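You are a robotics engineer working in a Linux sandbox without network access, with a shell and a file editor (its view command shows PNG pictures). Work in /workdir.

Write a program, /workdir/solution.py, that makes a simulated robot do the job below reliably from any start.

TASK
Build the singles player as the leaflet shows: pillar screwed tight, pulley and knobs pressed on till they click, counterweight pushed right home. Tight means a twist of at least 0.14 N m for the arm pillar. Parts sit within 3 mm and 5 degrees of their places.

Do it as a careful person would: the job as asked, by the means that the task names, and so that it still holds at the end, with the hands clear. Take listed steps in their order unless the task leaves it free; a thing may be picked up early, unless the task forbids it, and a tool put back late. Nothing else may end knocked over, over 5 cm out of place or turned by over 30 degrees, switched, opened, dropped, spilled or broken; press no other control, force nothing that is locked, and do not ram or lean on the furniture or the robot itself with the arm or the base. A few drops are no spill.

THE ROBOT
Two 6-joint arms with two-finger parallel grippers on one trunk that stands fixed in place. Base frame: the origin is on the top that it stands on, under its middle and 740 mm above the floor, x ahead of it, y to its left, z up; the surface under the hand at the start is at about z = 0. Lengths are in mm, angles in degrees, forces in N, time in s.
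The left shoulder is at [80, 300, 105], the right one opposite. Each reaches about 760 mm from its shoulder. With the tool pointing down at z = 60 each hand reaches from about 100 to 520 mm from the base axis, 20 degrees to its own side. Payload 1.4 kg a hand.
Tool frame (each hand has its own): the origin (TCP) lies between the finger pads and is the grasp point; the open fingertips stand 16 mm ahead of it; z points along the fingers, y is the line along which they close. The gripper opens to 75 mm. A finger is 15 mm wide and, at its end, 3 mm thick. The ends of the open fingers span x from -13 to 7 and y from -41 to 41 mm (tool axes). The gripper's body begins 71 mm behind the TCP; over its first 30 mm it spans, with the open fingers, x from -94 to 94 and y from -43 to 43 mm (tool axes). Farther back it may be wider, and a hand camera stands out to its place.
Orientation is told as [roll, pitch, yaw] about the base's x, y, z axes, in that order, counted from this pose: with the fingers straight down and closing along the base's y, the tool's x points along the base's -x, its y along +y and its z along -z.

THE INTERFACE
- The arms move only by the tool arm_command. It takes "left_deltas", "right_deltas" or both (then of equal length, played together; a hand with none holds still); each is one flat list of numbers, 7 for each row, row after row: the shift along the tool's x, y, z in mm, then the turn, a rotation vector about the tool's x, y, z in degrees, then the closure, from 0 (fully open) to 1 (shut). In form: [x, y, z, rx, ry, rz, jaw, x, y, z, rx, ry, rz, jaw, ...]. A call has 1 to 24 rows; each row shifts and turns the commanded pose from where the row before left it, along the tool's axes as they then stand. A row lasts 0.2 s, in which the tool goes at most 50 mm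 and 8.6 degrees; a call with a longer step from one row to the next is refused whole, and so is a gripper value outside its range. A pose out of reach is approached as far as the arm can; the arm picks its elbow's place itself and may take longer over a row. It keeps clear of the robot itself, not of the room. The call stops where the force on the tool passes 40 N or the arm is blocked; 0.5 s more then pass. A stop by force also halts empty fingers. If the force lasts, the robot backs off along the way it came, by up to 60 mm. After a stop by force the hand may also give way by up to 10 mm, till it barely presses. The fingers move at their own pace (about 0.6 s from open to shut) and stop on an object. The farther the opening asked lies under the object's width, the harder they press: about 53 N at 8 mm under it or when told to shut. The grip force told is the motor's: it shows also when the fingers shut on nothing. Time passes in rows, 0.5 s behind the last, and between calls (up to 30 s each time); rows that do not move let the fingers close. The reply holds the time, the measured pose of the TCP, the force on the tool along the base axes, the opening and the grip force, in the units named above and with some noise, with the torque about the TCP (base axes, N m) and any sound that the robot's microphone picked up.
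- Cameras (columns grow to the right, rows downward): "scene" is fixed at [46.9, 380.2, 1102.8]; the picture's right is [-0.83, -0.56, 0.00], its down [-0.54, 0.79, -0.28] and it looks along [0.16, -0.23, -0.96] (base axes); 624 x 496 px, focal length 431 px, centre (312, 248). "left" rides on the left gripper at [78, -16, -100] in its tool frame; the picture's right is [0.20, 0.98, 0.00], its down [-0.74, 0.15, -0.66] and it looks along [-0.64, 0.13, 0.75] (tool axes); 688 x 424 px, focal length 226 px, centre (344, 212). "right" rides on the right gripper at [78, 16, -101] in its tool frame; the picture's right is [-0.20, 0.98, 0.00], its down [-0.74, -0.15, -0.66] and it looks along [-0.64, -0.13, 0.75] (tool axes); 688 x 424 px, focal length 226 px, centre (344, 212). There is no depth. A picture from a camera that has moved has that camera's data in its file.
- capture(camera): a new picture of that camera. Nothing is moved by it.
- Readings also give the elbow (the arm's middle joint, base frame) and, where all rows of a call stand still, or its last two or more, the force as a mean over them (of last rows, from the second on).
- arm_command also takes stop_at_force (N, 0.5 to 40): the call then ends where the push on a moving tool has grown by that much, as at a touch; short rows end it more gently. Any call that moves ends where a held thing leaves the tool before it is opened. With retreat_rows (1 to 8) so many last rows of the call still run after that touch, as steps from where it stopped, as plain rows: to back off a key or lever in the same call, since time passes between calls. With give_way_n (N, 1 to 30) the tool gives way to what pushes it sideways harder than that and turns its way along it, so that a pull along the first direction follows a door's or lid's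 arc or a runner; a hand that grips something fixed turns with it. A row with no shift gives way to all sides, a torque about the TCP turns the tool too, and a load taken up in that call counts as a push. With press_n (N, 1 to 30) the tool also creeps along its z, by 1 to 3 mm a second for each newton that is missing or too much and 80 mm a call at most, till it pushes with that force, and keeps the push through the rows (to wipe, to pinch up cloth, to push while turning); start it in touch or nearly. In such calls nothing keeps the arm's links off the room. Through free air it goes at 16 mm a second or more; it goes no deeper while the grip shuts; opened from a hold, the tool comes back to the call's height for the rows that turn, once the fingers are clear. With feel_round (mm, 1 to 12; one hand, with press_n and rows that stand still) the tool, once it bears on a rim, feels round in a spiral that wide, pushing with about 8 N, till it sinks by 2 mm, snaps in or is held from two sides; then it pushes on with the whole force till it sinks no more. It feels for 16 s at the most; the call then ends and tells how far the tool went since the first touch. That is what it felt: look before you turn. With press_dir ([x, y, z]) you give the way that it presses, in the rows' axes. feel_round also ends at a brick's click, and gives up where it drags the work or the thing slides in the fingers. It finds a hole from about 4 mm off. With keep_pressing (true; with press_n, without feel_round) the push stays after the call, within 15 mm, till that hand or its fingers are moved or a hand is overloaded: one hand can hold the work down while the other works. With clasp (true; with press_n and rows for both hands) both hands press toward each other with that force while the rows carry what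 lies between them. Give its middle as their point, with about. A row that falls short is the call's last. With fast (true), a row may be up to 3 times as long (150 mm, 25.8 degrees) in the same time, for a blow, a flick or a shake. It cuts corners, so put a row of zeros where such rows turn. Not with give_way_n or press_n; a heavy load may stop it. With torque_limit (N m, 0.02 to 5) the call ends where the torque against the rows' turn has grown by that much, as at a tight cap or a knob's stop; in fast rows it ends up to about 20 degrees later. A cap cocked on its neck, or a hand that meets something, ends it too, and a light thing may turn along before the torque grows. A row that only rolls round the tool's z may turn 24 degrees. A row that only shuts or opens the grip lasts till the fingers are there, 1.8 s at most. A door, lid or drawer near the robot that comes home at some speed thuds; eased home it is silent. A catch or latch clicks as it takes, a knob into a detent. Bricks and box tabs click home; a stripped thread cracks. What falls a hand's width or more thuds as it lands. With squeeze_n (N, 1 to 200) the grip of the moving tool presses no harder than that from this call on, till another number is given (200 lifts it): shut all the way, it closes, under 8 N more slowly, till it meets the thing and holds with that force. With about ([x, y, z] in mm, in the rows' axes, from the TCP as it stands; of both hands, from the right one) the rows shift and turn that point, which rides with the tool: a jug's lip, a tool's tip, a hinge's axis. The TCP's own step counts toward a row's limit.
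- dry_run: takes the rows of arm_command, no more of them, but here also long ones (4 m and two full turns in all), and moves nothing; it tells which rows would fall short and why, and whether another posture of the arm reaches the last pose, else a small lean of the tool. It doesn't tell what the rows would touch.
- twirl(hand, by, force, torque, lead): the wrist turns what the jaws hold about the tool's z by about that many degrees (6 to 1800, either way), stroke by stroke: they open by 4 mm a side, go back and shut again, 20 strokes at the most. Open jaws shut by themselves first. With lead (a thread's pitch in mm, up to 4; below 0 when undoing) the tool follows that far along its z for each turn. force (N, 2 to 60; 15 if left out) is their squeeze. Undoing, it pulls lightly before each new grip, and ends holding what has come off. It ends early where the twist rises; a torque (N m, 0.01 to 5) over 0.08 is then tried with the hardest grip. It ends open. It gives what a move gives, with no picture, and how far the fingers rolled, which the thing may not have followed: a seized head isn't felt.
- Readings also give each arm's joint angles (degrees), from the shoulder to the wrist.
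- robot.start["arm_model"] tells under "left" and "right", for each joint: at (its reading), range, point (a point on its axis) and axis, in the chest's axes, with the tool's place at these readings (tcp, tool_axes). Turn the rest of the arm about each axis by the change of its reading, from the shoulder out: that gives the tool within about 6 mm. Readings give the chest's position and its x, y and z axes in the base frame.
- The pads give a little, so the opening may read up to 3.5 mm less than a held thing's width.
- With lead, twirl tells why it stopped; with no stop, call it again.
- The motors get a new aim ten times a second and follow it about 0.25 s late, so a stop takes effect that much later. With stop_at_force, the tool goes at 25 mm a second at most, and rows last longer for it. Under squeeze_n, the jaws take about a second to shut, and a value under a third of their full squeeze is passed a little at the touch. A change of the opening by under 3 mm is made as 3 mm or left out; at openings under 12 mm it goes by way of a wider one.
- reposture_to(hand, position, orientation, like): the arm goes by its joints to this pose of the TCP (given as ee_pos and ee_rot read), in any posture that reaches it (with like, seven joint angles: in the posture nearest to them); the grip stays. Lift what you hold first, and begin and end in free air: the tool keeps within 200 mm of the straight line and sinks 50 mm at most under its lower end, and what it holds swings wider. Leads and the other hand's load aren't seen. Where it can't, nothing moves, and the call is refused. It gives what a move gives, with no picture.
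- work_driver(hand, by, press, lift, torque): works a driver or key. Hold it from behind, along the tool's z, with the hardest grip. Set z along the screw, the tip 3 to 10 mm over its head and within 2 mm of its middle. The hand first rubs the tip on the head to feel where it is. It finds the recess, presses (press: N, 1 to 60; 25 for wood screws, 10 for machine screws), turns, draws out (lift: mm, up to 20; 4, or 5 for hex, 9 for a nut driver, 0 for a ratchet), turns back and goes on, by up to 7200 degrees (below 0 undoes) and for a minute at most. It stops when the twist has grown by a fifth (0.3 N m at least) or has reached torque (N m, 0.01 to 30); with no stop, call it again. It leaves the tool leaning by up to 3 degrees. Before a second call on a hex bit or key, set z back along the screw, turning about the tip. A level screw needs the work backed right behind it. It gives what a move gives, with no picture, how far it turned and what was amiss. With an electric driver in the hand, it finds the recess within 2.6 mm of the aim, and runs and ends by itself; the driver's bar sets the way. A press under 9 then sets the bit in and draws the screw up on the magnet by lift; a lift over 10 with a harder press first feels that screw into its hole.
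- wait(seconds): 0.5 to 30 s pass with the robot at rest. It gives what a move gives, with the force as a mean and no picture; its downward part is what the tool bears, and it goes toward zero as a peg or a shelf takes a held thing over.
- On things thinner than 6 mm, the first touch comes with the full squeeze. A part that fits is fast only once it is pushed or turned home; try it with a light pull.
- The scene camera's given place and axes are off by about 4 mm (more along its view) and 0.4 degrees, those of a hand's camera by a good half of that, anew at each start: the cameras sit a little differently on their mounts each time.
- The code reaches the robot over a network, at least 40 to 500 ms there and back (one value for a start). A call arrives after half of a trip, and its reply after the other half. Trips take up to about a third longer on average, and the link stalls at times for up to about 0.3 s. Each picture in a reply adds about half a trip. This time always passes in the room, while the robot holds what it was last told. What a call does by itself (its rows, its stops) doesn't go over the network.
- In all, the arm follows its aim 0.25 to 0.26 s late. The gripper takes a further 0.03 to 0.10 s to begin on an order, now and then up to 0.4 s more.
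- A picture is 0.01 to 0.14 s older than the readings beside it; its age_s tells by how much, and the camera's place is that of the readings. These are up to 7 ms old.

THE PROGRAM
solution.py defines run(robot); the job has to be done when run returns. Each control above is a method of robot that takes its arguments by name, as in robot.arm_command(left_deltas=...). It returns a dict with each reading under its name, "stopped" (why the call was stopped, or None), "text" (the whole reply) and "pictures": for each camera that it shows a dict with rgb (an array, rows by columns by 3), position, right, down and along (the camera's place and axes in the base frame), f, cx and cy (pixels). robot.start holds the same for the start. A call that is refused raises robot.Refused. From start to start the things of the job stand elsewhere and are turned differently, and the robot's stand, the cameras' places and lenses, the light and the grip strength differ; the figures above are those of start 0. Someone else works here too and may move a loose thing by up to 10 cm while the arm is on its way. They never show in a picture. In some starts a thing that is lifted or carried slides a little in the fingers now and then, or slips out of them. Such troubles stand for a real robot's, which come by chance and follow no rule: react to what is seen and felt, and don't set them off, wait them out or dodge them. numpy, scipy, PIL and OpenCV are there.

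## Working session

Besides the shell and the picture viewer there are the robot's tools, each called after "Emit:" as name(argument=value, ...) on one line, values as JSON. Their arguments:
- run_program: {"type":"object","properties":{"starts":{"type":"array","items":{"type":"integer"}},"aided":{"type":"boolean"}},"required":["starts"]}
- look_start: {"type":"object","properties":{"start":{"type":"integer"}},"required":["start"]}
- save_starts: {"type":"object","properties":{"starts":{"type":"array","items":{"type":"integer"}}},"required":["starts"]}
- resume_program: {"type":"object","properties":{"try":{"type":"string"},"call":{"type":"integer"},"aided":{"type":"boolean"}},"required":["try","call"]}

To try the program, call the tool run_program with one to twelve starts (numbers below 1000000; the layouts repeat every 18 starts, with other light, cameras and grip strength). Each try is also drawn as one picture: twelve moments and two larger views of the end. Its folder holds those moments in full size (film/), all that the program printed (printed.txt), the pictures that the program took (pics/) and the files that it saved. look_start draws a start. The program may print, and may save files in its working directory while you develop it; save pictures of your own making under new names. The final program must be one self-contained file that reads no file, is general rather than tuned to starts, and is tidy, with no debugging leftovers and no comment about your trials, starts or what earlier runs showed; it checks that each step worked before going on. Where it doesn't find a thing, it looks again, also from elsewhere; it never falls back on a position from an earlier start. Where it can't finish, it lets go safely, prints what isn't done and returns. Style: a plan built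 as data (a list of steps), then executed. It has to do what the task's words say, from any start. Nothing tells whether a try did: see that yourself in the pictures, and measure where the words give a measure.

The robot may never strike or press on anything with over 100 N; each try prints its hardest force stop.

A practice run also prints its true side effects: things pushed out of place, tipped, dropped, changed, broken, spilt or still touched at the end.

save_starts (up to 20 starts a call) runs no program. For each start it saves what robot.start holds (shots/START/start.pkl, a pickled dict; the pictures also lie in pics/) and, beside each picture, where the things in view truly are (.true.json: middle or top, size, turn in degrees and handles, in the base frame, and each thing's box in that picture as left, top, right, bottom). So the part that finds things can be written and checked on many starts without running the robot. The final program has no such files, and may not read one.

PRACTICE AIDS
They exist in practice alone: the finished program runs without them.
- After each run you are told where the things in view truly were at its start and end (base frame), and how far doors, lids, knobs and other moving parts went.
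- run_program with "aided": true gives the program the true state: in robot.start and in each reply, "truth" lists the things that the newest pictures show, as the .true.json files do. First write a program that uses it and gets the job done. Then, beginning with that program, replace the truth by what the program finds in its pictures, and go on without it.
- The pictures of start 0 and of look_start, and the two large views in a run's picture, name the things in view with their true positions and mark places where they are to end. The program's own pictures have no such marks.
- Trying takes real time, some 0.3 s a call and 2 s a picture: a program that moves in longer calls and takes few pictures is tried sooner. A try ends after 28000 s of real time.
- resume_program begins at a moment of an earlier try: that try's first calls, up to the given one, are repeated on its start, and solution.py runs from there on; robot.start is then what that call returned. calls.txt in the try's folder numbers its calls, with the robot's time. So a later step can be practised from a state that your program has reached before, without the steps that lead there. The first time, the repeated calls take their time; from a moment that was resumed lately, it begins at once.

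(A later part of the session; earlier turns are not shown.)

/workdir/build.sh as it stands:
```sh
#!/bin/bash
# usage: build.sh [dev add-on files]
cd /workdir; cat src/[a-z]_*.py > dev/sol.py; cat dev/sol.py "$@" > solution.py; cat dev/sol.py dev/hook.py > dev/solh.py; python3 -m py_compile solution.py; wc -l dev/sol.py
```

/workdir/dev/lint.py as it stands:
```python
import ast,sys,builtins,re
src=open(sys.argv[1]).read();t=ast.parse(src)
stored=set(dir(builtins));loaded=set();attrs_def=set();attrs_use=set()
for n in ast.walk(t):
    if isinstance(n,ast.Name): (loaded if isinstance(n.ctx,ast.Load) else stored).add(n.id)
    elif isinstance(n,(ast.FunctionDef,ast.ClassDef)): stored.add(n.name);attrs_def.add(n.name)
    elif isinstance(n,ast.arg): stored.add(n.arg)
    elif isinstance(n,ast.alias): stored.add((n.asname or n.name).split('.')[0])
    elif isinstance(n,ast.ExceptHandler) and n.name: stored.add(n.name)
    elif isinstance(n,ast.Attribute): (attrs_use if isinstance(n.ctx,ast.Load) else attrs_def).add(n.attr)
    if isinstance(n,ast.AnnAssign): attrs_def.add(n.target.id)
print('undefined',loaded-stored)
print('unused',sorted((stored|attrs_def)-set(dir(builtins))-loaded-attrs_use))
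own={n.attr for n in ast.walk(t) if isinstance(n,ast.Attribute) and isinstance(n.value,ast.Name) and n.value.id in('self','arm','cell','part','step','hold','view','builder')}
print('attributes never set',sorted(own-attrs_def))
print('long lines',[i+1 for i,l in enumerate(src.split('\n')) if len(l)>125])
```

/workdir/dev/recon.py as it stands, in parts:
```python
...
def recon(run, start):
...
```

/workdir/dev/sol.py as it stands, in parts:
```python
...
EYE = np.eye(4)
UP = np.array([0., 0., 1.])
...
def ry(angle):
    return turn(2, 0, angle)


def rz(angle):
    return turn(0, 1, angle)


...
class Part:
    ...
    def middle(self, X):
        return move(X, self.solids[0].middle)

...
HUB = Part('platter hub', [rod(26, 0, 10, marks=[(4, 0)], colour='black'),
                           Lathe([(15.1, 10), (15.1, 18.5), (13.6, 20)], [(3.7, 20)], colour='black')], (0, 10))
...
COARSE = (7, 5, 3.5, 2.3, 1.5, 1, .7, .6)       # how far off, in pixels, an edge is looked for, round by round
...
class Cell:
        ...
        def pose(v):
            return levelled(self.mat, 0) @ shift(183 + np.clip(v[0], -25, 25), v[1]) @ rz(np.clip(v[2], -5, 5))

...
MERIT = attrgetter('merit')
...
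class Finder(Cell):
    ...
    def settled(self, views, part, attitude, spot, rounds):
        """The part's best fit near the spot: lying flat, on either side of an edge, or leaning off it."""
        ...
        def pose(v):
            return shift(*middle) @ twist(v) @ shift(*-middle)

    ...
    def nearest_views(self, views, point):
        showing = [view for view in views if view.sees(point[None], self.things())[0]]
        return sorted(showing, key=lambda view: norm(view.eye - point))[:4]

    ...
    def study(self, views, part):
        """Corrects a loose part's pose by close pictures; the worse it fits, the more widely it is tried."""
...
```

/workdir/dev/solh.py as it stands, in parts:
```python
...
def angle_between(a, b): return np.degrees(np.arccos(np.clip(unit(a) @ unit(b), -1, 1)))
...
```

```bash
cd /workdir/dev; cat > hb3.py <<'E'
from recon import *
c, get, ns = recon('043_start304', 304)
print([n for n in ns if 130 < n < 285])
ang = lambda X: round(angle_between(X[:3, 2], UP))
survey = [n for n in ns[19:] if n < 140]
V = c.views + [get(n) for n in survey]
spot = np.array([181., 326, 15])
X0 = c.settled(c.nearest_views(V, spot), HUB, EYE, spot, COARSE).pose
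Xd = c.settled(c.nearest_views(V, spot), HUB, ry(180), spot, COARSE).pose
def st(X, g):
    c.loose[HUB] = X
    try:
        c.study([get(n, 63) for n in g], HUB); Y = c.loose[HUB]
        print(g, 'from', ang(X), X[:3, 2].round(2), '->', ang(Y), Y[:3, 2].round(2), HUB.middle(Y).round(1)); return Y
    except Trouble as t: print(g, 'from', ang(X), 'trouble', t)
for X in (X0, Xd):
    for g in ([231], [234], [231, 234]): st(X, g)
spot = np.array([336., 452, 34])
F = [c.settled([get(261, 63), get(265, 63)], HUB, rz(yaw) @ ry(90), spot, COARSE) for yaw in range(0, 360, 30)]
b = max(F, key=MERIT); o = max((f for f in F if f.pose[:3, 2] @ b.pose[:3, 2] < -.8), key=MERIT)
for X in (b.pose, o.pose):
    for g in ([253], [261], [265]): st(X, g)
E
export OMP_NUM_THREADS=1 OPENBLAS_NUM_THREADS=1; time python3 hb3.py
```

```text
[133, 141, 147, 150, 153, 158, 165, 174, 177, 182, 217, 231, 234, 241, 246, 253, 261, 265, 273, 277]
[231] from 11 trouble the platter hub is not where it was
[234] from 11 [-0.18 -0.01  0.98] -> 10 [-0.18  0.    0.98] [182.  327.    9.5]
[231, 234] from 11 [-0.18 -0.01  0.98] -> 10 [-0.18 -0.    0.98] [182.  327.    9.5]
[231] from 180 [ 0.  0. -1.] -> 180 [ 0. -0. -1.] [184.5 329.6  15. ]
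[234] from 180 [ 0.  0. -1.] -> 167 [ 0.22  0.01 -0.97] [181.8 327.3  17.6]
[231, 234] from 180 [ 0.  0. -1.] -> 10 [-0.18 -0.    0.98] [182.  327.    9.5]
[253] from 90 [-0.69  0.72  0.  ] -> 90 [-0.67  0.75  0.  ] [337.7 448.8  34. ]
[261] from 90 [-0.69  0.72  0.  ] -> 90 [-0.68  0.73  0.  ] [337.5 452.4  34. ]
[265] from 90 [-0.69  0.72  0.  ] -> 90 [-0.67  0.74  0.  ] [336.1 451.4  34. ]
[253] from 90 [ 0.72 -0.7   0.  ] -> 90 [-0.67  0.75  0.  ] [337.7 448.8  34. ]
[261] from 90 [ 0.72 -0.7   0.  ] -> 90 [-0.68  0.73  0.  ] [337.5 452.4  34. ]
[265] from 90 [ 0.72 -0.7   0.  ] -> 90 [-0.67  0.74  0.  ] [336.1 451.4  34. ]
real	0m16.617s
user	0m16.140s
sys	0m0.516s
```

```bash
cd /workdir; ./build.sh; python3 dev/lint.py dev/sol.py; cmp solution.py dev/sol.py && echo clean; diff dev/clean_042.py solution.py; awk 'length > 125' solution.py | wc -l; grep -n -i -E "open\(|pickle|truth|debug|TODO|print\(|start [0-9]|trial" solution.py; sed -n 1,40p solution.py
```

```text
2298 dev/sol.py
undefined set()
unused ['_']
attributes never set ['LEVELS', 'PITCH']
long lines []
clean
1406,1407c1406,1410
<     def unlikeliness(self, part, X):
<         """What speaks against a pose: that the part is in something, reaches into the mat or overhangs it too far."""
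---
>     def unlikeliness(self, views, part, X):
>         """What speaks against a pose: that the part is in something, reaches into the mat or overhangs it too far.
> 
>         An underside with fewer edges than the top fits too easily, so it takes more to believe that it is in view.
>         """
1413c1416
<         plainer = X[2, 2] < -.5 and part is ADAPTER     # upside down it has fewer edges to show, so it fits too easily
---
>         plainer = part in (HUB, ADAPTER) and sum(unit(middle - view.eye) @ X[:3, 2] - .3 for view in views) > 0
1423c1426,1427
<             return Find(self.rated(views, part, seen, screens) - self.unlikeliness(part, Y) - handicap, Y, seen.support)
---
>             doubt = self.unlikeliness(views, part, Y) + handicap
>             return Find(self.rated(views, part, seen, screens) - doubt, Y, seen.support)
0
2296:        print(f'Stopped, as {trouble}. Not fitted: {left}.')
"""Builds the singles player from its kit, with two soft arms that work by sight and feel.

The arms first calibrate themselves on the plinth and the mat and find the parts by fitting
models to their pictures. Then they work through PLAN, one part after the other.
Lengths are in mm and angles in degrees; a pose is a 4 x 4 matrix.
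"""
import copy
import itertools
import re
from collections import namedtuple
from contextlib import suppress
from dataclasses import dataclass, replace
from functools import cache
from operator import attrgetter

import cv2
import numpy as np
from scipy.optimize import least_squares, linprog
from scipy.spatial import ConvexHull
from scipy.spatial.transform import Rotation


class Trouble(Exception):
    """A move did not work out as it was meant to."""


class Adrift(Trouble):
    """The plinth has been moved."""


class Astray(Trouble):
    """A part is not where, or not as, it was thought to be."""


# ---------------------------------------------------------------- poses and solids

EYE = np.eye(4)
UP = np.array([0., 0., 1.])
```

Emit:
run_program(starts=[322,306,307,309,310,312,314,317,319,320,323,340], aided=false)

```text
start 322: the program ran to its end; ended at 1355 s after 891 calls; force stops 0; side effects: none; picture: runs/045_start322/film.png
truly, at the start (base frame, mm): walnut plinth middle [340.0, 260.0, 51.0], turned -90.0 degrees; brass bearing middle [127.0, 432.0, 5.0], turned -51.0 degrees; platter hub middle [181.0, 326.0, 15.0], turned 108.0 degrees; idler wheel middle [121.0, 108.0, 9.0], turned 153.0 degrees; spoked platter middle [415.0, 609.0, 13.0], turned 52.0 degrees; singles adapter middle [208.0, 30.0, 15.0], turned -113.0 degrees; arm rest middle [450.0, -85.0, 32.0], turned -90.0 degrees; tone arm middle [358.0, 61.0, 19.0], turned -90.0 degrees; motor pulley middle [76.0, 494.0, 8.0], turned -102.0 degrees; arm pillar middle [482.0, -6.0, 21.0], turned -19.0 degrees; speed knob middle [400.0, -126.0, 17.0], turned -78.0 degrees; volume knob middle [337.0, -115.0, 17.0], turned -59.0 degrees; blue work mat middle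 [355.0, 260.0, 7.0], turned -90.0 degrees; singles player leaflet middle [632.0, 252.0, 133.0], turned -92.0 degrees
truly, at the end (base frame, mm): walnut plinth middle [340.0, 260.0, 51.0], turned -90.0 degrees; platter hub middle [345.0, 298.0, 66.0], turned 123.0 degrees; idler wheel middle [376.0, 329.0, 55.0], turned -117.0 degrees; spoked platter middle [345.0, 298.0, 71.0], turned 0.0 degrees; singles adapter middle [345.0, 298.0, 83.0], turned -53.0 degrees; arm rest middle [308.0, 160.0, 70.0], turned -89.0 degrees; tone arm middle [341.0, 155.0, 89.0], turned -89.0 degrees; counterweight middle [423.0, 160.0, 90.0], turned -89.0 degrees; arm pillar middle [398.0, 160.0, 75.0], turned 15.0 degrees; speed knob middle [254.0, 372.0, 56.0], turned -63.0 degrees; volume knob middle [256.0, 215.0, 56.0], turned 2.0 degrees; blue work mat middle [355.0, 260.0, 7.0], turned -90.0 degrees

start 306: the program ran to its end; ended at 1207 s after 733 calls; force stops 0; side effects: none; picture: runs/045_start306/film.png
truly, at the start (base frame, mm): walnut plinth middle [340.0, 160.0, 51.0], turned -90.0 degrees; brass bearing middle [196.0, 175.0, 11.0], turned 63.0 degrees; platter hub middle [140.0, 534.0, 10.0], turned -26.0 degrees; idler wheel middle [207.0, -134.0, 17.0], turned 159.0 degrees; spoked platter middle [418.0, 526.0, 13.0], turned 24.0 degrees; singles adapter middle [146.0, 47.0, 7.0], turned -59.0 degrees; arm rest middle [450.0, -185.0, 32.0], turned -90.0 degrees; tone arm middle [358.0, -39.0, 19.0], turned -90.0 degrees; counterweight middle [355.0, -115.0, 23.0], turned -90.0 degrees; arm pillar middle [492.0, -108.0, 21.0], turned 32.0 degrees; speed knob middle [337.0, -229.0, 17.0], turned -25.0 degrees; volume knob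 middle [287.0, -237.0, 17.0], turned 62.0 degrees; blue work mat middle [355.0, 160.0, 7.0], turned -90.0 degrees; singles player leaflet middle [644.0, 170.0, 133.0], turned -90.0 degrees
truly, at the end (base frame, mm): walnut plinth middle [341.0, 160.0, 51.0], turned -90.0 degrees; brass bearing middle [346.0, 198.0, 51.0], turned -171.0 degrees; platter hub middle [346.0, 198.0, 66.0], turned -100.0 degrees; idler wheel middle [377.0, 229.0, 55.0], turned -97.0 degrees; spoked platter middle [345.0, 199.0, 71.0], turned 0.0 degrees; singles adapter middle [346.0, 198.0, 83.0], turned -14.0 degrees; arm rest middle [308.0, 60.0, 70.0], turned -89.0 degrees; tone arm middle [342.0, 55.0, 89.0], turned -89.0 degrees; counterweight middle [424.0, 61.0, 90.0], turned -89.0 degrees; motor pulley middle [395.0, 247.0, 56.0], turned -86.0 degrees; arm pillar middle [399.0, 60.0, 75.0], turned -48.0 degrees; speed knob middle [255.0, 272.0, 56.0], turned 80.0 degrees; volume knob middle [257.0, 115.0, 56.0], turned 109.0 degrees; blue work mat middle [356.0, 160.0, 7.0], turned -90.0 degrees

start 307: the program ran to its end; ended at 1445 s after 840 calls; force stops 0; side effects: none; picture: runs/045_start307/film.png
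truly, at the start (base frame, mm): walnut plinth middle [360.0, 252.0, 51.0], turned 10.0 degrees; brass bearing middle [112.0, 415.0, 5.0], turned -161.0 degrees; platter hub middle [148.0, 536.0, 10.0], turned 19.0 degrees; idler wheel middle [146.0, -56.0, 9.0], turned -134.0 degrees; spoked platter middle [393.0, 615.0, 13.0], turned 178.0 degrees; singles adapter middle [236.0, -54.0, 15.0], turned 39.0 degrees; arm rest middle [450.0, -85.0, 32.0], turned -90.0 degrees; tone arm middle [358.0, 61.0, 19.0], turned -90.0 degrees; counterweight middle [355.0, -15.0, 23.0], turned -90.0 degrees; motor pulley middle [269.0, 595.0, 16.0], turned -109.0 degrees; arm pillar middle [491.0, 22.0, 21.0], turned 170.0 degrees; speed knob middle [387.0, -129.0, 17.0], turned -100.0 degrees; volume knob middle [338.0, -107.0, 17.0], turned 48.0 degrees; blue work mat middle [355.0, 260.0, 7.0], turned -90.0 degrees; singles player leaflet middle [639.0, 277.0, 133.0], turned -90.0 degrees
truly, at the end (base frame, mm): walnut plinth middle [362.0, 252.0, 51.0], turned 10.0 degrees; platter hub middle [324.0, 251.0, 66.0], turned -64.0 degrees; idler wheel middle [289.0, 276.0, 55.0], turned -94.0 degrees; spoked platter middle [324.0, 250.0, 71.0], turned 93.0 degrees; singles adapter middle [324.0, 251.0, 83.0], turned 88.0 degrees; arm rest middle [467.0, 238.0, 70.0], turned -171.0 degrees; tone arm middle [465.0, 271.0, 89.0], turned 10.0 degrees; counterweight middle [447.0, 351.0, 90.0], turned 10.0 degrees; arm pillar middle [451.0, 326.0, 75.0], turned 141.0 degrees; speed knob middle [266.0, 148.0, 56.0], turned -60.0 degrees; volume knob middle [421.0, 177.0, 56.0], turned 87.0 degrees; blue work mat middle [357.0, 260.0, 7.0], turned -90.0 degrees

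start 309: the program ran to its end; ended at 1322 s after 1008 calls; force stops 0; side effects: none; picture: runs/045_start309/film.png
truly, at the start (base frame, mm): walnut plinth middle [277.0, 135.0, 51.0], turned 167.0 degrees; brass bearing middle [141.0, 356.0, 10.0], turned -169.0 degrees; platter hub middle [216.0, 367.0, 18.0], turned -124.0 degrees; idler wheel middle [220.0, -204.0, 17.0], turned 6.0 degrees; spoked platter middle [401.0, 446.0, 13.0], turned -70.0 degrees; singles adapter middle [162.0, -80.0, 15.0], turned 154.0 degrees; arm rest middle [400.0, -235.0, 32.0], turned -90.0 degrees; tone arm middle [308.0, -89.0, 19.0], turned -90.0 degrees; counterweight middle [305.0, -165.0, 23.0], turned -90.0 degrees; motor pulley middle [138.0, 464.0, 8.0], turned 88.0 degrees; arm pillar middle [447.0, -153.0, 21.0], turned 72.0 degrees; speed knob middle [424.0, -271.0, 17.0], turned -89.0 degrees; volume knob middle [286.0, -288.0, 17.0], turned 103.0 degrees; blue work mat middle [305.0, 110.0, 7.0], turned -90.0 degrees; singles player leaflet middle [582.0, 97.0, 133.0], turned -89.0 degrees
truly, at the end (base frame, mm): walnut plinth middle [278.0, 135.0, 51.0], turned 167.0 degrees; platter hub middle [313.0, 122.0, 66.0], turned 146.0 degrees; idler wheel middle [337.0, 84.0, 55.0], turned 143.0 degrees; spoked platter middle [313.0, 122.0, 71.0], turned -103.0 degrees; singles adapter middle [313.0, 121.0, 83.0], turned -174.0 degrees; arm rest middle [188.0, 189.0, 70.0], turned -13.0 degrees; tone arm middle [176.0, 158.0, 89.0], turned 167.0 degrees; counterweight middle [161.0, 78.0, 90.0], turned 167.0 degrees; motor pulley middle [350.0, 62.0, 56.0], turned -135.0 degrees; arm pillar middle [167.0, 102.0, 75.0], turned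 -4.0 degrees; speed knob middle [407.0, 193.0, 56.0], turned -15.0 degrees; volume knob middle [253.0, 227.0, 56.0], turned 120.0 degrees; blue work mat middle [306.0, 110.0, 7.0], turned -90.0 degrees

start 310: the program ran to its end; ended at 1118 s after 758 calls; force stops 0; side effects: none; picture: runs/045_start310/film.png
truly, at the start (base frame, mm): walnut plinth middle [369.0, 141.0, 51.0], turned -84.0 degrees; brass bearing middle [99.0, 168.0, 5.0], turned 172.0 degrees; platter hub middle [148.0, 386.0, 10.0], turned 161.0 degrees; idler wheel middle [189.0, -157.0, 13.0], turned -165.0 degrees; spoked platter middle [439.0, 520.0, 13.0], turned 73.0 degrees; singles adapter middle [125.0, 28.0, 7.0], turned 151.0 degrees; arm rest middle [450.0, -185.0, 32.0], turned -90.0 degrees; tone arm middle [358.0, -39.0, 19.0], turned -90.0 degrees; counterweight middle [355.0, -115.0, 23.0], turned -90.0 degrees; motor pulley middle [271.0, 532.0, 16.0], turned -161.0 degrees; arm pillar middle [489.0, -135.0, 21.0], turned 57.0 degrees; speed knob middle [373.0, -235.0, 17.0], turned 126.0 degrees; volume knob middle [323.0, -162.0, 17.0], turned -177.0 degrees; blue work mat middle [355.0, 160.0, 7.0], turned -90.0 degrees; singles player leaflet middle [637.0, 169.0, 133.0], turned -91.0 degrees; grey packing board middle [318.0, 160.0, -179.0], turned -90.0 degrees
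truly, at the end (base frame, mm): walnut plinth middle [369.0, 141.0, 51.0], turned -84.0 degrees; idler wheel middle [398.0, 214.0, 55.0], turned 32.0 degrees; spoked platter middle [370.0, 180.0, 71.0], turned 6.0 degrees; singles adapter middle [370.0, 180.0, 83.0], turned -158.0 degrees; arm rest middle [348.0, 39.0, 70.0], turned -83.0 degrees; tone arm middle [381.0, 37.0, 89.0], turned -83.0 degrees; counterweight middle [462.0, 51.0, 90.0], turned -83.0 degrees; arm pillar middle [438.0, 48.0, 75.0], turned -61.0 degrees; speed knob middle [272.0, 243.0, 56.0], turned 132.0 degrees; volume knob middle [291.0, 87.0, 56.0], turned -155.0 degrees; fudge box middle [178.0, 490.0, -157.0], turned -86.0 degrees; blue work mat middle [355.0, 160.0, 7.0], turned -90.0 degrees

start 312: the program ran to its end; ended at 1252 s after 760 calls; force stops 0; side effects: none; picture: runs/045_start312/film.png
truly, at the start (base frame, mm): walnut plinth middle [358.0, 32.0, 51.0], turned 2.0 degrees; brass bearing middle [139.0, 102.0, 5.0], turned -173.0 degrees; platter hub middle [135.0, 222.0, 10.0], turned -28.0 degrees; idler wheel middle [167.0, 30.0, 9.0], turned -127.0 degrees; spoked platter middle [387.0, 353.0, 13.0], turned 4.0 degrees; singles adapter middle [197.0, -277.0, 14.0], turned 40.0 degrees; arm rest middle [450.0, -335.0, 32.0], turned -90.0 degrees; tone arm middle [358.0, -189.0, 19.0], turned -90.0 degrees; counterweight middle [355.0, -265.0, 23.0], turned -90.0 degrees; motor pulley middle [225.0, 279.0, 16.0], turned -112.0 degrees; arm pillar middle [443.0, -240.0, 21.0], turned 109.0 degrees; speed knob middle [331.0, -379.0, 17.0], turned -132.0 degrees; volume knob middle [315.0, -335.0, 17.0], turned -90.0 degrees; blue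 work mat middle [355.0, 10.0, 7.0], turned -90.0 degrees; singles player leaflet middle [629.0, -11.0, 133.0], turned -91.0 degrees
truly, at the end (base frame, mm): walnut plinth middle [358.0, 33.0, 51.0], turned 2.0 degrees; platter hub middle [320.0, 37.0, 66.0], turned 50.0 degrees; idler wheel middle [288.0, 66.0, 55.0], turned -94.0 degrees; spoked platter middle [320.0, 37.0, 71.0], turned -88.0 degrees; singles adapter middle [320.0, 36.0, 83.0], turned 27.0 degrees; arm rest middle [459.0, 4.0, 71.0], turned 1.0 degrees; tone arm middle [461.0, 37.0, 89.0], turned 0.0 degrees; counterweight middle [456.0, 119.0, 90.0], turned 0.0 degrees; arm pillar middle [456.0, 94.0, 75.0], turned -164.0 degrees; speed knob middle [249.0, -57.0, 56.0], turned -71.0 degrees; volume knob middle [406.0, -50.0, 56.0], turned -58.0 degrees

start 314: the program ran to its end; ended at 1036 s after 683 calls; force stops 0; side effects: none; picture: runs/045_start314/film.png
truly, at the start (base frame, mm): walnut plinth middle [308.0, -224.0, 51.0], turned 84.0 degrees; brass bearing middle [98.0, 98.0, 5.0], turned 152.0 degrees; platter hub middle [68.0, -115.0, 10.0], turned -80.0 degrees; idler wheel middle [250.0, -585.0, 17.0], turned -90.0 degrees; spoked platter middle [437.0, 101.0, 13.0], turned -170.0 degrees; singles adapter middle [211.0, -520.0, 15.0], turned 134.0 degrees; arm rest middle [450.0, -585.0, 32.0], turned -90.0 degrees; tone arm middle [474.0, -290.0, 19.0], turned -174.0 degrees; counterweight middle [355.0, -515.0, 23.0], turned -90.0 degrees; motor pulley middle [211.0, 89.0, 16.0], turned 117.0 degrees; arm pillar middle [483.0, -540.0, 21.0], turned 70.0 degrees; speed knob middle [332.0, -561.0, 17.0], turned 176.0 degrees; volume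 knob middle [248.0, -634.0, 17.0], turned -179.0 degrees; blue work mat middle [355.0, -240.0, 7.0], turned -90.0 degrees
truly, at the end (base frame, mm): walnut plinth middle [308.0, -224.0, 51.0], turned 84.0 degrees; brass bearing middle [300.0, -261.0, 51.0], turned 72.0 degrees; platter hub middle [300.0, -261.0, 66.0], turned 173.0 degrees; idler wheel middle [266.0, -289.0, 55.0], turned 7.0 degrees; spoked platter middle [299.0, -261.0, 71.0], turned 174.0 degrees; singles adapter middle [300.0, -261.0, 83.0], turned -157.0 degrees; arm rest middle [350.0, -128.0, 70.0], turned -96.0 degrees; tone arm middle [318.0, -120.0, 89.0], turned 84.0 degrees; counterweight middle [236.0, -116.0, 90.0], turned 84.0 degrees; arm pillar middle [261.0, -119.0, 75.0], turned 172.0 degrees; speed knob middle [383.0, -344.0, 56.0], turned -145.0 degrees; volume knob middle [397.0, -188.0, 56.0], turned -96.0 degrees; blue work mat middle [355.0, -240.0, 7.0], turned -90.0 degrees

start 317: the program ran to its end; ended at 1248 s after 810 calls; force stops 0; side effects: none; picture: runs/045_start317/film.png
truly, at the start (base frame, mm): walnut plinth middle [344.0, -262.0, 51.0], turned 169.0 degrees; brass bearing middle [68.0, -163.0, 5.0], turned 46.0 degrees; platter hub middle [260.0, 70.0, 18.0], turned -91.0 degrees; idler wheel middle [92.0, -507.0, 9.0], turned 12.0 degrees; spoked platter middle [424.0, 109.0, 13.0], turned 100.0 degrees; singles adapter middle [246.0, -558.0, 15.0], turned 66.0 degrees; arm rest middle [452.0, -570.0, 32.0], turned -90.0 degrees; tone arm middle [361.0, -424.0, 19.0], turned -90.0 degrees; counterweight middle [358.0, -499.0, 23.0], turned -90.0 degrees; motor pulley middle [210.0, 79.0, 16.0], turned 103.0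 degrees; arm pillar middle [420.0, -485.0, 21.0], turned -73.0 degrees; speed knob middle [395.0, -623.0, 17.0], turned 48.0 degrees; volume knob middle [317.0, -569.0, 17.0], turned -90.0 degrees; blue work mat middle [360.0, -224.0, 7.0], turned -90.0 degrees
truly, at the end (base frame, mm): walnut plinth middle [345.0, -262.0, 51.0], turned 169.0 degrees; brass bearing middle [381.0, -274.0, 51.0], turned -97.0 degrees; platter hub middle [381.0, -274.0, 66.0], turned -149.0 degrees; idler wheel middle [406.0, -309.0, 55.0], turned 61.0 degrees; spoked platter middle [382.0, -274.0, 71.0], turned 79.0 degrees; singles adapter middle [381.0, -274.0, 83.0], turned 115.0 degrees; arm rest middle [252.0, -212.0, 70.0], turned -10.0 degrees; tone arm middle [242.0, -243.0, 89.0], turned 169.0 degrees; counterweight middle [231.0, -325.0, 90.0], turned 169.0 degrees; motor pulley middle [420.0, -331.0, 56.0], turned 34.0 degrees; arm pillar middle [236.0, -300.0, 75.0], turned -118.0 degrees; speed knob middle [471.0, -198.0, 56.0], turned 113.0 degrees; volume knob middle [316.0, -171.0, 56.0], turned -25.0 degrees; blue work mat middle [360.0, -224.0, 7.0], turned -90.0 degrees

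start 319: the program ran to its end; ended at 1305 s after 704 calls; force stops 0; side effects: none; picture: runs/045_start319/film.png
truly, at the start (base frame, mm): walnut plinth middle [357.0, 252.0, 51.0], turned -11.0 degrees; brass bearing middle [205.0, 551.0, 13.0], turned -81.0 degrees; platter hub middle [139.0, 441.0, 10.0], turned 37.0 degrees; idler wheel middle [206.0, -48.0, 17.0], turned -10.0 degrees; spoked platter middle [368.0, 565.0, 13.0], turned 89.0 degrees; singles adapter middle [152.0, 73.0, 7.0], turned -145.0 degrees; arm rest middle [451.0, -89.0, 32.0], turned -90.0 degrees; tone arm middle [359.0, 56.0, 19.0], turned -90.0 degrees; counterweight middle [356.0, -19.0, 23.0], turned -90.0 degrees; motor pulley middle [54.0, 543.0, 8.0], turned 23.0 degrees; arm pillar middle [479.0, -46.0, 21.0], turned 91.0 degrees; speed knob middle [416.0, -89.0, 17.0], turned 135.0 degrees; volume knob middle [316.0, -89.0, 17.0], turned -90.0 degrees; blue work mat middle [355.0, 256.0, 7.0], turned -90.0 degrees; singles player leaflet middle [636.0, 270.0, 133.0], turned -88.0 degrees
truly, at the end (base frame, mm): walnut plinth middle [358.0, 252.0, 51.0], turned -11.0 degrees; platter hub middle [321.0, 264.0, 66.0], turned -47.0 degrees; idler wheel middle [297.0, 300.0, 55.0], turned 9.0 degrees; spoked platter middle [321.0, 264.0, 71.0], turned 79.0 degrees; singles adapter middle [322.0, 264.0, 83.0], turned -81.0 degrees; arm rest middle [450.0, 202.0, 70.0], turned -10.0 degrees; tone arm middle [460.0, 234.0, 89.0], turned -11.0 degrees; counterweight middle [472.0, 315.0, 90.0], turned -11.0 degrees; arm pillar middle [467.0, 290.0, 75.0], turned 145.0 degrees; speed knob middle [232.0, 188.0, 56.0], turned 169.0 degrees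; volume knob middle [387.0, 161.0, 56.0], turned -56.0 degrees; blue work mat middle [356.0, 256.0, 7.0], turned -90.0 degrees

start 320: the program ran to its end; ended at 1774 s after 815 calls; force stops 0; side effects: none; picture: runs/045_start320/film.png
truly, at the start (base frame, mm): walnut plinth middle [372.0, 258.0, 51.0], turned -169.0 degrees; brass bearing middle [192.0, 426.0, 10.0], turned -20.0 degrees; platter hub middle [235.0, 559.0, 18.0], turned 52.0 degrees; idler wheel middle [216.0, -102.0, 17.0], turned 156.0 degrees; spoked platter middle [409.0, 607.0, 13.0], turned 64.0 degrees; singles adapter middle [151.0, -14.0, 7.0], turned -118.0 degrees; arm rest middle [450.0, -85.0, 32.0], turned -90.0 degrees; tone arm middle [358.0, 61.0, 19.0], turned -90.0 degrees; counterweight middle [355.0, -15.0, 23.0], turned -90.0 degrees; motor pulley middle [64.0, 516.0, 8.0], turned -17.0 degrees; arm pillar middle [419.0, 3.0, 21.0], turned -43.0 degrees; speed knob middle [387.0, -100.0, 17.0], turned 12.0 degrees; volume knob middle [310.0, -116.0, 17.0], turned 82.0 degrees; blue work mat middle [355.0, 260.0, 7.0], turned -90.0 degrees; singles player leaflet middle [635.0, 260.0, 133.0], turned -90.0 degrees
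truly, at the end (base frame, mm): walnut plinth middle [372.0, 258.0, 51.0], turned -169.0 degrees; platter hub middle [411.0, 260.0, 66.0], turned -13.0 degrees; idler wheel middle [446.0, 235.0, 55.0], turned -163.0 degrees; spoked platter middle [410.0, 261.0, 71.0], turned 10.0 degrees; singles adapter middle [410.0, 260.0, 83.0], turned -47.0 degrees; arm rest middle [450.0, -85.0, 32.0], turned -90.0 degrees; tone arm middle [358.0, 61.0, 19.0], turned -90.0 degrees; counterweight middle [355.0, -15.0, 23.0], turned -90.0 degrees; arm pillar middle [466.0, -56.0, 21.0], turned -139.0 degrees; speed knob middle [387.0, -100.0, 17.0], turned 12.0 degrees; volume knob middle [310.0, -116.0, 17.0], turned 82.0 degrees; blue work mat middle [355.0, 260.0, 7.0], turned -90.0 degrees
Stopped, as no hand can take the arm pillar to its seat. Not fitted: arm pillar, arm rest, tone arm, counterweight, volume knob, speed knob.

start 323: the program ran to its end; ended at 1280 s after 755 calls; force stops 0; side effects: none; picture: runs/045_start323/film.png
truly, at the start (base frame, mm): walnut plinth middle [290.0, 110.0, 51.0], turned -90.0 degrees; brass bearing middle [88.0, 48.0, 5.0], turned 43.0 degrees; idler wheel middle [59.0, -99.0, 9.0], turned 146.0 degrees; spoked platter middle [337.0, 413.0, 13.0], turned 159.0 degrees; singles adapter middle [102.0, -25.0, 7.0], turned 95.0 degrees; arm rest middle [400.0, -235.0, 32.0], turned -90.0 degrees; tone arm middle [308.0, -89.0, 19.0], turned -90.0 degrees; counterweight middle [305.0, -165.0, 23.0], turned -90.0 degrees; motor pulley middle [190.0, 451.0, 16.0], turned -37.0 degrees; arm pillar middle [407.0, -144.0, 21.0], turned 63.0 degrees; speed knob middle [351.0, -210.0, 17.0], turned -90.0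 degrees; volume knob middle [283.0, -270.0, 17.0], turned -136.0 degrees; blue work mat middle [305.0, 110.0, 7.0], turned -90.0 degrees; singles player leaflet middle [583.0, 135.0, 133.0], turned -92.0 degrees
truly, at the end (base frame, mm): walnut plinth middle [290.0, 110.0, 51.0], turned -90.0 degrees; platter hub middle [295.0, 149.0, 66.0], turned -129.0 degrees; idler wheel middle [326.0, 179.0, 55.0], turned -78.0 degrees; spoked platter middle [295.0, 149.0, 71.0], turned 180.0 degrees; singles adapter middle [295.0, 149.0, 83.0], turned 141.0 degrees; arm rest middle [259.0, 10.0, 70.0], turned -90.0 degrees; tone arm middle [291.0, 6.0, 89.0], turned -90.0 degrees; counterweight middle [373.0, 10.0, 90.0], turned -90.0 degrees; motor pulley middle [345.0, 198.0, 56.0], turned -96.0 degrees; arm pillar middle [348.0, 10.0, 75.0], turned -16.0 degrees; speed knob middle [205.0, 223.0, 56.0], turned -4.0 degrees; volume knob middle [206.0, 66.0, 56.0], turned -90.0 degrees

start 340: the program ran to its end; ended at 988 s after 692 calls; force stops 0; side effects: none; picture: runs/045_start340/film.png
truly, at the start (base frame, mm): walnut plinth middle [340.0, 260.0, 51.0], turned -90.0 degrees; platter hub middle [181.0, 326.0, 15.0], turned 108.0 degrees; idler wheel middle [121.0, 108.0, 9.0], turned 153.0 degrees; spoked platter middle [415.0, 609.0, 13.0], turned 52.0 degrees; singles adapter middle [208.0, 30.0, 15.0], turned -113.0 degrees; arm rest middle [450.0, -85.0, 32.0], turned -90.0 degrees; tone arm middle [358.0, 61.0, 19.0], turned -90.0 degrees; counterweight middle [355.0, -15.0, 23.0], turned -90.0 degrees; motor pulley middle [76.0, 494.0, 8.0], turned -102.0 degrees; arm pillar middle [482.0, -6.0, 21.0], turned -19.0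 degrees; speed knob middle [400.0, -126.0, 17.0], turned -78.0 degrees; volume knob middle [337.0, -115.0, 17.0], turned -59.0 degrees; blue work mat middle [355.0, 260.0, 7.0], turned -90.0 degrees; singles player leaflet middle [632.0, 252.0, 133.0], turned -92.0 degrees
truly, at the end (base frame, mm): walnut plinth middle [340.0, 260.0, 51.0], turned -90.0 degrees; platter hub middle [345.0, 298.0, 66.0], turned 121.0 degrees; idler wheel middle [376.0, 329.0, 55.0], turned -117.0 degrees; spoked platter middle [344.0, 298.0, 71.0], turned 0.0 degrees; singles adapter middle [346.0, 298.0, 83.0], turned -53.0 degrees; arm rest middle [308.0, 160.0, 70.0], turned -90.0 degrees; tone arm middle [341.0, 155.0, 89.0], turned -89.0 degrees; counterweight middle [423.0, 161.0, 90.0], turned -89.0 degrees; motor pulley middle [394.0, 347.0, 56.0], turned 166.0 degrees; arm pillar middle [398.0, 160.0, 75.0], turned 5.0 degrees; speed knob middle [254.0, 372.0, 56.0], turned 27.0 degrees; volume knob middle [256.0, 215.0, 56.0], turned 2.0 degrees; blue work mat middle [355.0, 260.0, 7.0], turned -90.0 degrees
```

```bash
cd /workdir; cmp solution.py dev/sol.py && cp solution.py dev/clean_045.py && echo saved; cat runs/045_start320/printed.txt; ls runs/045_start320/pics/*.png | wc -l; ls runs/045_start320/pics/*.png | sed 's/.*\///' | sort -n | tr '\n' ' '; echo; awk '{print $1, $2, $4}' runs/045_start320/calls.txt | grep -v dry_run | tail -150 | tr '\n' ';'; cat dev/sheet.py
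```

```text
saved
Stopped, as no hand can take the arm pillar to its seat. Not fitted: arm pillar, arm rest, tone arm, counterweight, volume knob, speed knob.
189
000_left.png 000_right.png 000_scene.png 005_left.png 008_right.png 010_left.png 013_right.png 015_left.png 018_right.png 019_scene.png 024_left.png 028_left.png 031_left.png 037_left.png 041_left.png 044_left.png 053_right.png 057_right.png 061_right.png 066_right.png 071_right.png 075_right.png 081_left.png 086_left.png 091_left.png 094_left.png 098_left.png 103_left.png 106_left.png 111_left.png 117_right.png 120_right.png 125_right.png 131_right.png 138_left.png 142_left.png 158_left.png 161_left.png 168_left.png 172_left.png 176_left.png 207_left.png 210_left.png 217_left.png 220_left.png 224_left.png 240_left.png 244_left.png 250_left.png 254_left.png 257_left.png 275_left.png 278_left.png 281_left.png 293_left.png 296_left.png 300_left.png 314_left.png 317_left.png 320_left.png 327_left.png 330_left.png 337_left.png 351_left.png 355_left.png 366_left.png 370_left.png 376_left.png 388_left.png 391_left.png 397_left.png 400_left.png 403_left.png 409_right.png 414_right.png 417_right.png 420_right.png 427_left.png 431_left.png 435_left.png 438_left.png 441_left.png 446_left.png 450_left.png 453_left.png 456_left.png 461_right.png 464_right.png 469_right.png 472_right.png 476_right.png 483_left.png 487_left.png 490_left.png 494_left.png 498_left.png 502_left.png 507_left.png 511_left.png 515_left.png 519_left.png 526_right.png 529_right.png 532_right.png 536_right.png 545_left.png 549_left.png 553_left.png 558_left.png 562_left.png 565_left.png 569_left.png 574_right.png 577_right.png 580_right.png 585_right.png 589_right.png 593_right.png 596_right.png 603_left.png 608_left.png 612_left.png 615_left.png 618_left.png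 621_left.png 625_left.png 629_left.png 632_left.png 636_left.png 643_right.png 647_right.png 651_right.png 654_right.png 660_left.png 663_left.png 666_left.png 670_left.png 674_left.png 678_left.png 681_left.png 685_left.png 688_left.png 693_right.png 696_right.png 699_right.png 702_right.png 707_right.png 714_left.png 717_left.png 721_left.png 724_left.png 727_left.png 730_left.png 733_left.png 736_left.png 741_left.png 747_right.png 751_right.png 755_right.png 758_right.png 762_right.png 770_left.png 773_left.png 777_left.png 781_left.png 784_left.png 788_left.png 791_left.png 794_left.png 798_left.png 801_left.png 807_left.png 813_right.png 816_right.png 819_right.png 824_left.png 828_left.png 832_left.png 836_left.png 840_left.png 843_left.png 846_left.png 850_left.png 854_left.png 859_right.png 862_right.png 865_right.png 869_right.png 872_right.png 
602 1272.1 arm_command;604 1276.6 arm_command;605 1277.0 capture;607 1280.2 arm_command;608 1280.6 capture;610 1284.0 arm_command;611 1284.3 capture;613 1287.8 arm_command;614 1288.1 capture;616 1294.5 arm_command;617 1298.9 arm_command;618 1299.2 capture;620 1305.6 arm_command;621 1309.6 arm_command;622 1310.0 capture;624 1313.8 arm_command;625 1314.2 capture;627 1320.5 arm_command;628 1321.6 arm_command;629 1322.0 capture;631 1327.4 arm_command;632 1327.8 capture;634 1333.7 arm_command;636 1338.7 arm_command;637 1339.1 capture;639 1343.6 arm_command;640 1344.0 capture;642 1348.4 arm_command;643 1348.8 capture;645 1351.7 arm_command;646 1352.1 capture;648 1358.4 arm_command;649 1362.2 arm_command;650 1362.6 capture;652 1376.7 arm_command;653 1380.4 arm_command;655 1386.4 arm_command;656 1387.7 arm_command;657 1388.0 capture;659 1391.6 arm_command;660 1392.0 capture;662 1398.3 arm_command;663 1403.3 arm_command;664 1403.7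 capture;666 1407.3 arm_command;667 1407.8 capture;669 1411.4 arm_command;670 1412.0 capture;672 1415.9 arm_command;673 1416.3 capture;675 1419.0 arm_command;676 1419.3 capture;678 1423.0 arm_command;679 1423.4 capture;681 1429.8 arm_command;682 1433.2 arm_command;683 1433.5 capture;685 1439.8 arm_command;686 1441.6 arm_command;688 1446.7 arm_command;689 1447.0 capture;691 1453.3 arm_command;692 1457.4 arm_command;693 1457.7 capture;695 1463.9 arm_command;696 1468.3 arm_command;697 1468.6 capture;699 1472.5 arm_command;700 1472.9 capture;702 1479.3 arm_command;703 1483.6 arm_command;704 1483.9 capture;705 1503.1 arm_command;707 1511.4 arm_command;708 1514.8 arm_command;710 1518.9 arm_command;711 1519.2 capture;713 1521.9 arm_command;714 1522.3 capture;716 1528.7 arm_command;717 1530.3 arm_command;718 1530.7 capture;720 1537.3 arm_command;721 1541.8 arm_command;722 1542.2 capture;724 1545.2 arm_command;725 1545.6 capture;727 1551.9 arm_command;728 1556.8 arm_command;729 1557.1 capture;731 1560.5 arm_command;732 1561.0 capture;734 1564.6 arm_command;735 1564.9 capture;737 1571.2 arm_command;738 1574.4 arm_command;739 1574.8 capture;741 1578.2 arm_command;742 1578.6 capture;744 1584.9 arm_command;745 1590.5 arm_command;746 1591.6 arm_command;747 1592.0 capture;749 1598.2 arm_command;750 1602.3 arm_command;752 1608.4 arm_command;753 1608.8 capture;755 1614.2 arm_command;756 1614.5 capture;758 1619.0 arm_command;759 1619.3 capture;761 1637.6 arm_command;763 1643.3 arm_command;764 1643.6 capture;766 1649.9 arm_command;767 1652.0 arm_command;768 1652.3 capture;770 1658.6 arm_command;771 1660.7 arm_command;772 1661.0 capture;774 1667.3 arm_command;775 1672.4 arm_command;776 1672.7 capture;778 1675.6 arm_command;779 1676.0 capture;781 1679.7 arm_command;782 1680.0 capture;784 1683.3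 arm_command;785 1683.6 capture;787 1690.0 arm_command;788 1694.7 arm_command;789 1695.1 capture;791 1701.4 arm_command;792 1703.5 arm_command;793 1703.8 capture;795 1709.4 arm_command;797 1714.0 arm_command;798 1714.4 capture;800 1718.2 arm_command;801 1718.7 capture;803 1723.2 arm_command;804 1723.5 capture;806 1729.9 arm_command;807 1733.3 arm_command;808 1733.7 capture;810 1737.2 arm_command;811 1737.5 capture;812 1764.1 arm_command;814 1770.2 arm_command;815 1774.3 arm_command;import glob, sys, cv2, numpy as np
run, out, a, b = sys.argv[1], sys.argv[2], int(sys.argv[3]), int(sys.argv[4])
cols = int(sys.argv[5]) if len(sys.argv) > 5 else 6
num = lambda f: int(f.split('/')[-1].split('_')[0])
fs = [f for f in sorted(glob.glob(f'runs/{run}/pics/*_left.png') + glob.glob(f'runs/{run}/pics/*_right.png'), key=num) if a <= num(f) <= b]
w = 1800 // cols; h = w * 300 // 488
tiles = []
for f in fs:
    im = cv2.resize(cv2.imread(f)[:300, 100:588], (w, h), interpolation=cv2.INTER_AREA)
    cv2.putText(im, f.split('/')[-1][:-4], (4, 16), 0, .5, (0, 255, 255), 2)
    tiles.append(im)
tiles += [0 * tiles[0]] * (-len(tiles) % cols)
cv2.imwrite(out, np.vstack([np.hstack(tiles[i:i + cols]) for i in range(0, len(tiles), cols)]))
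print(len(fs))
```

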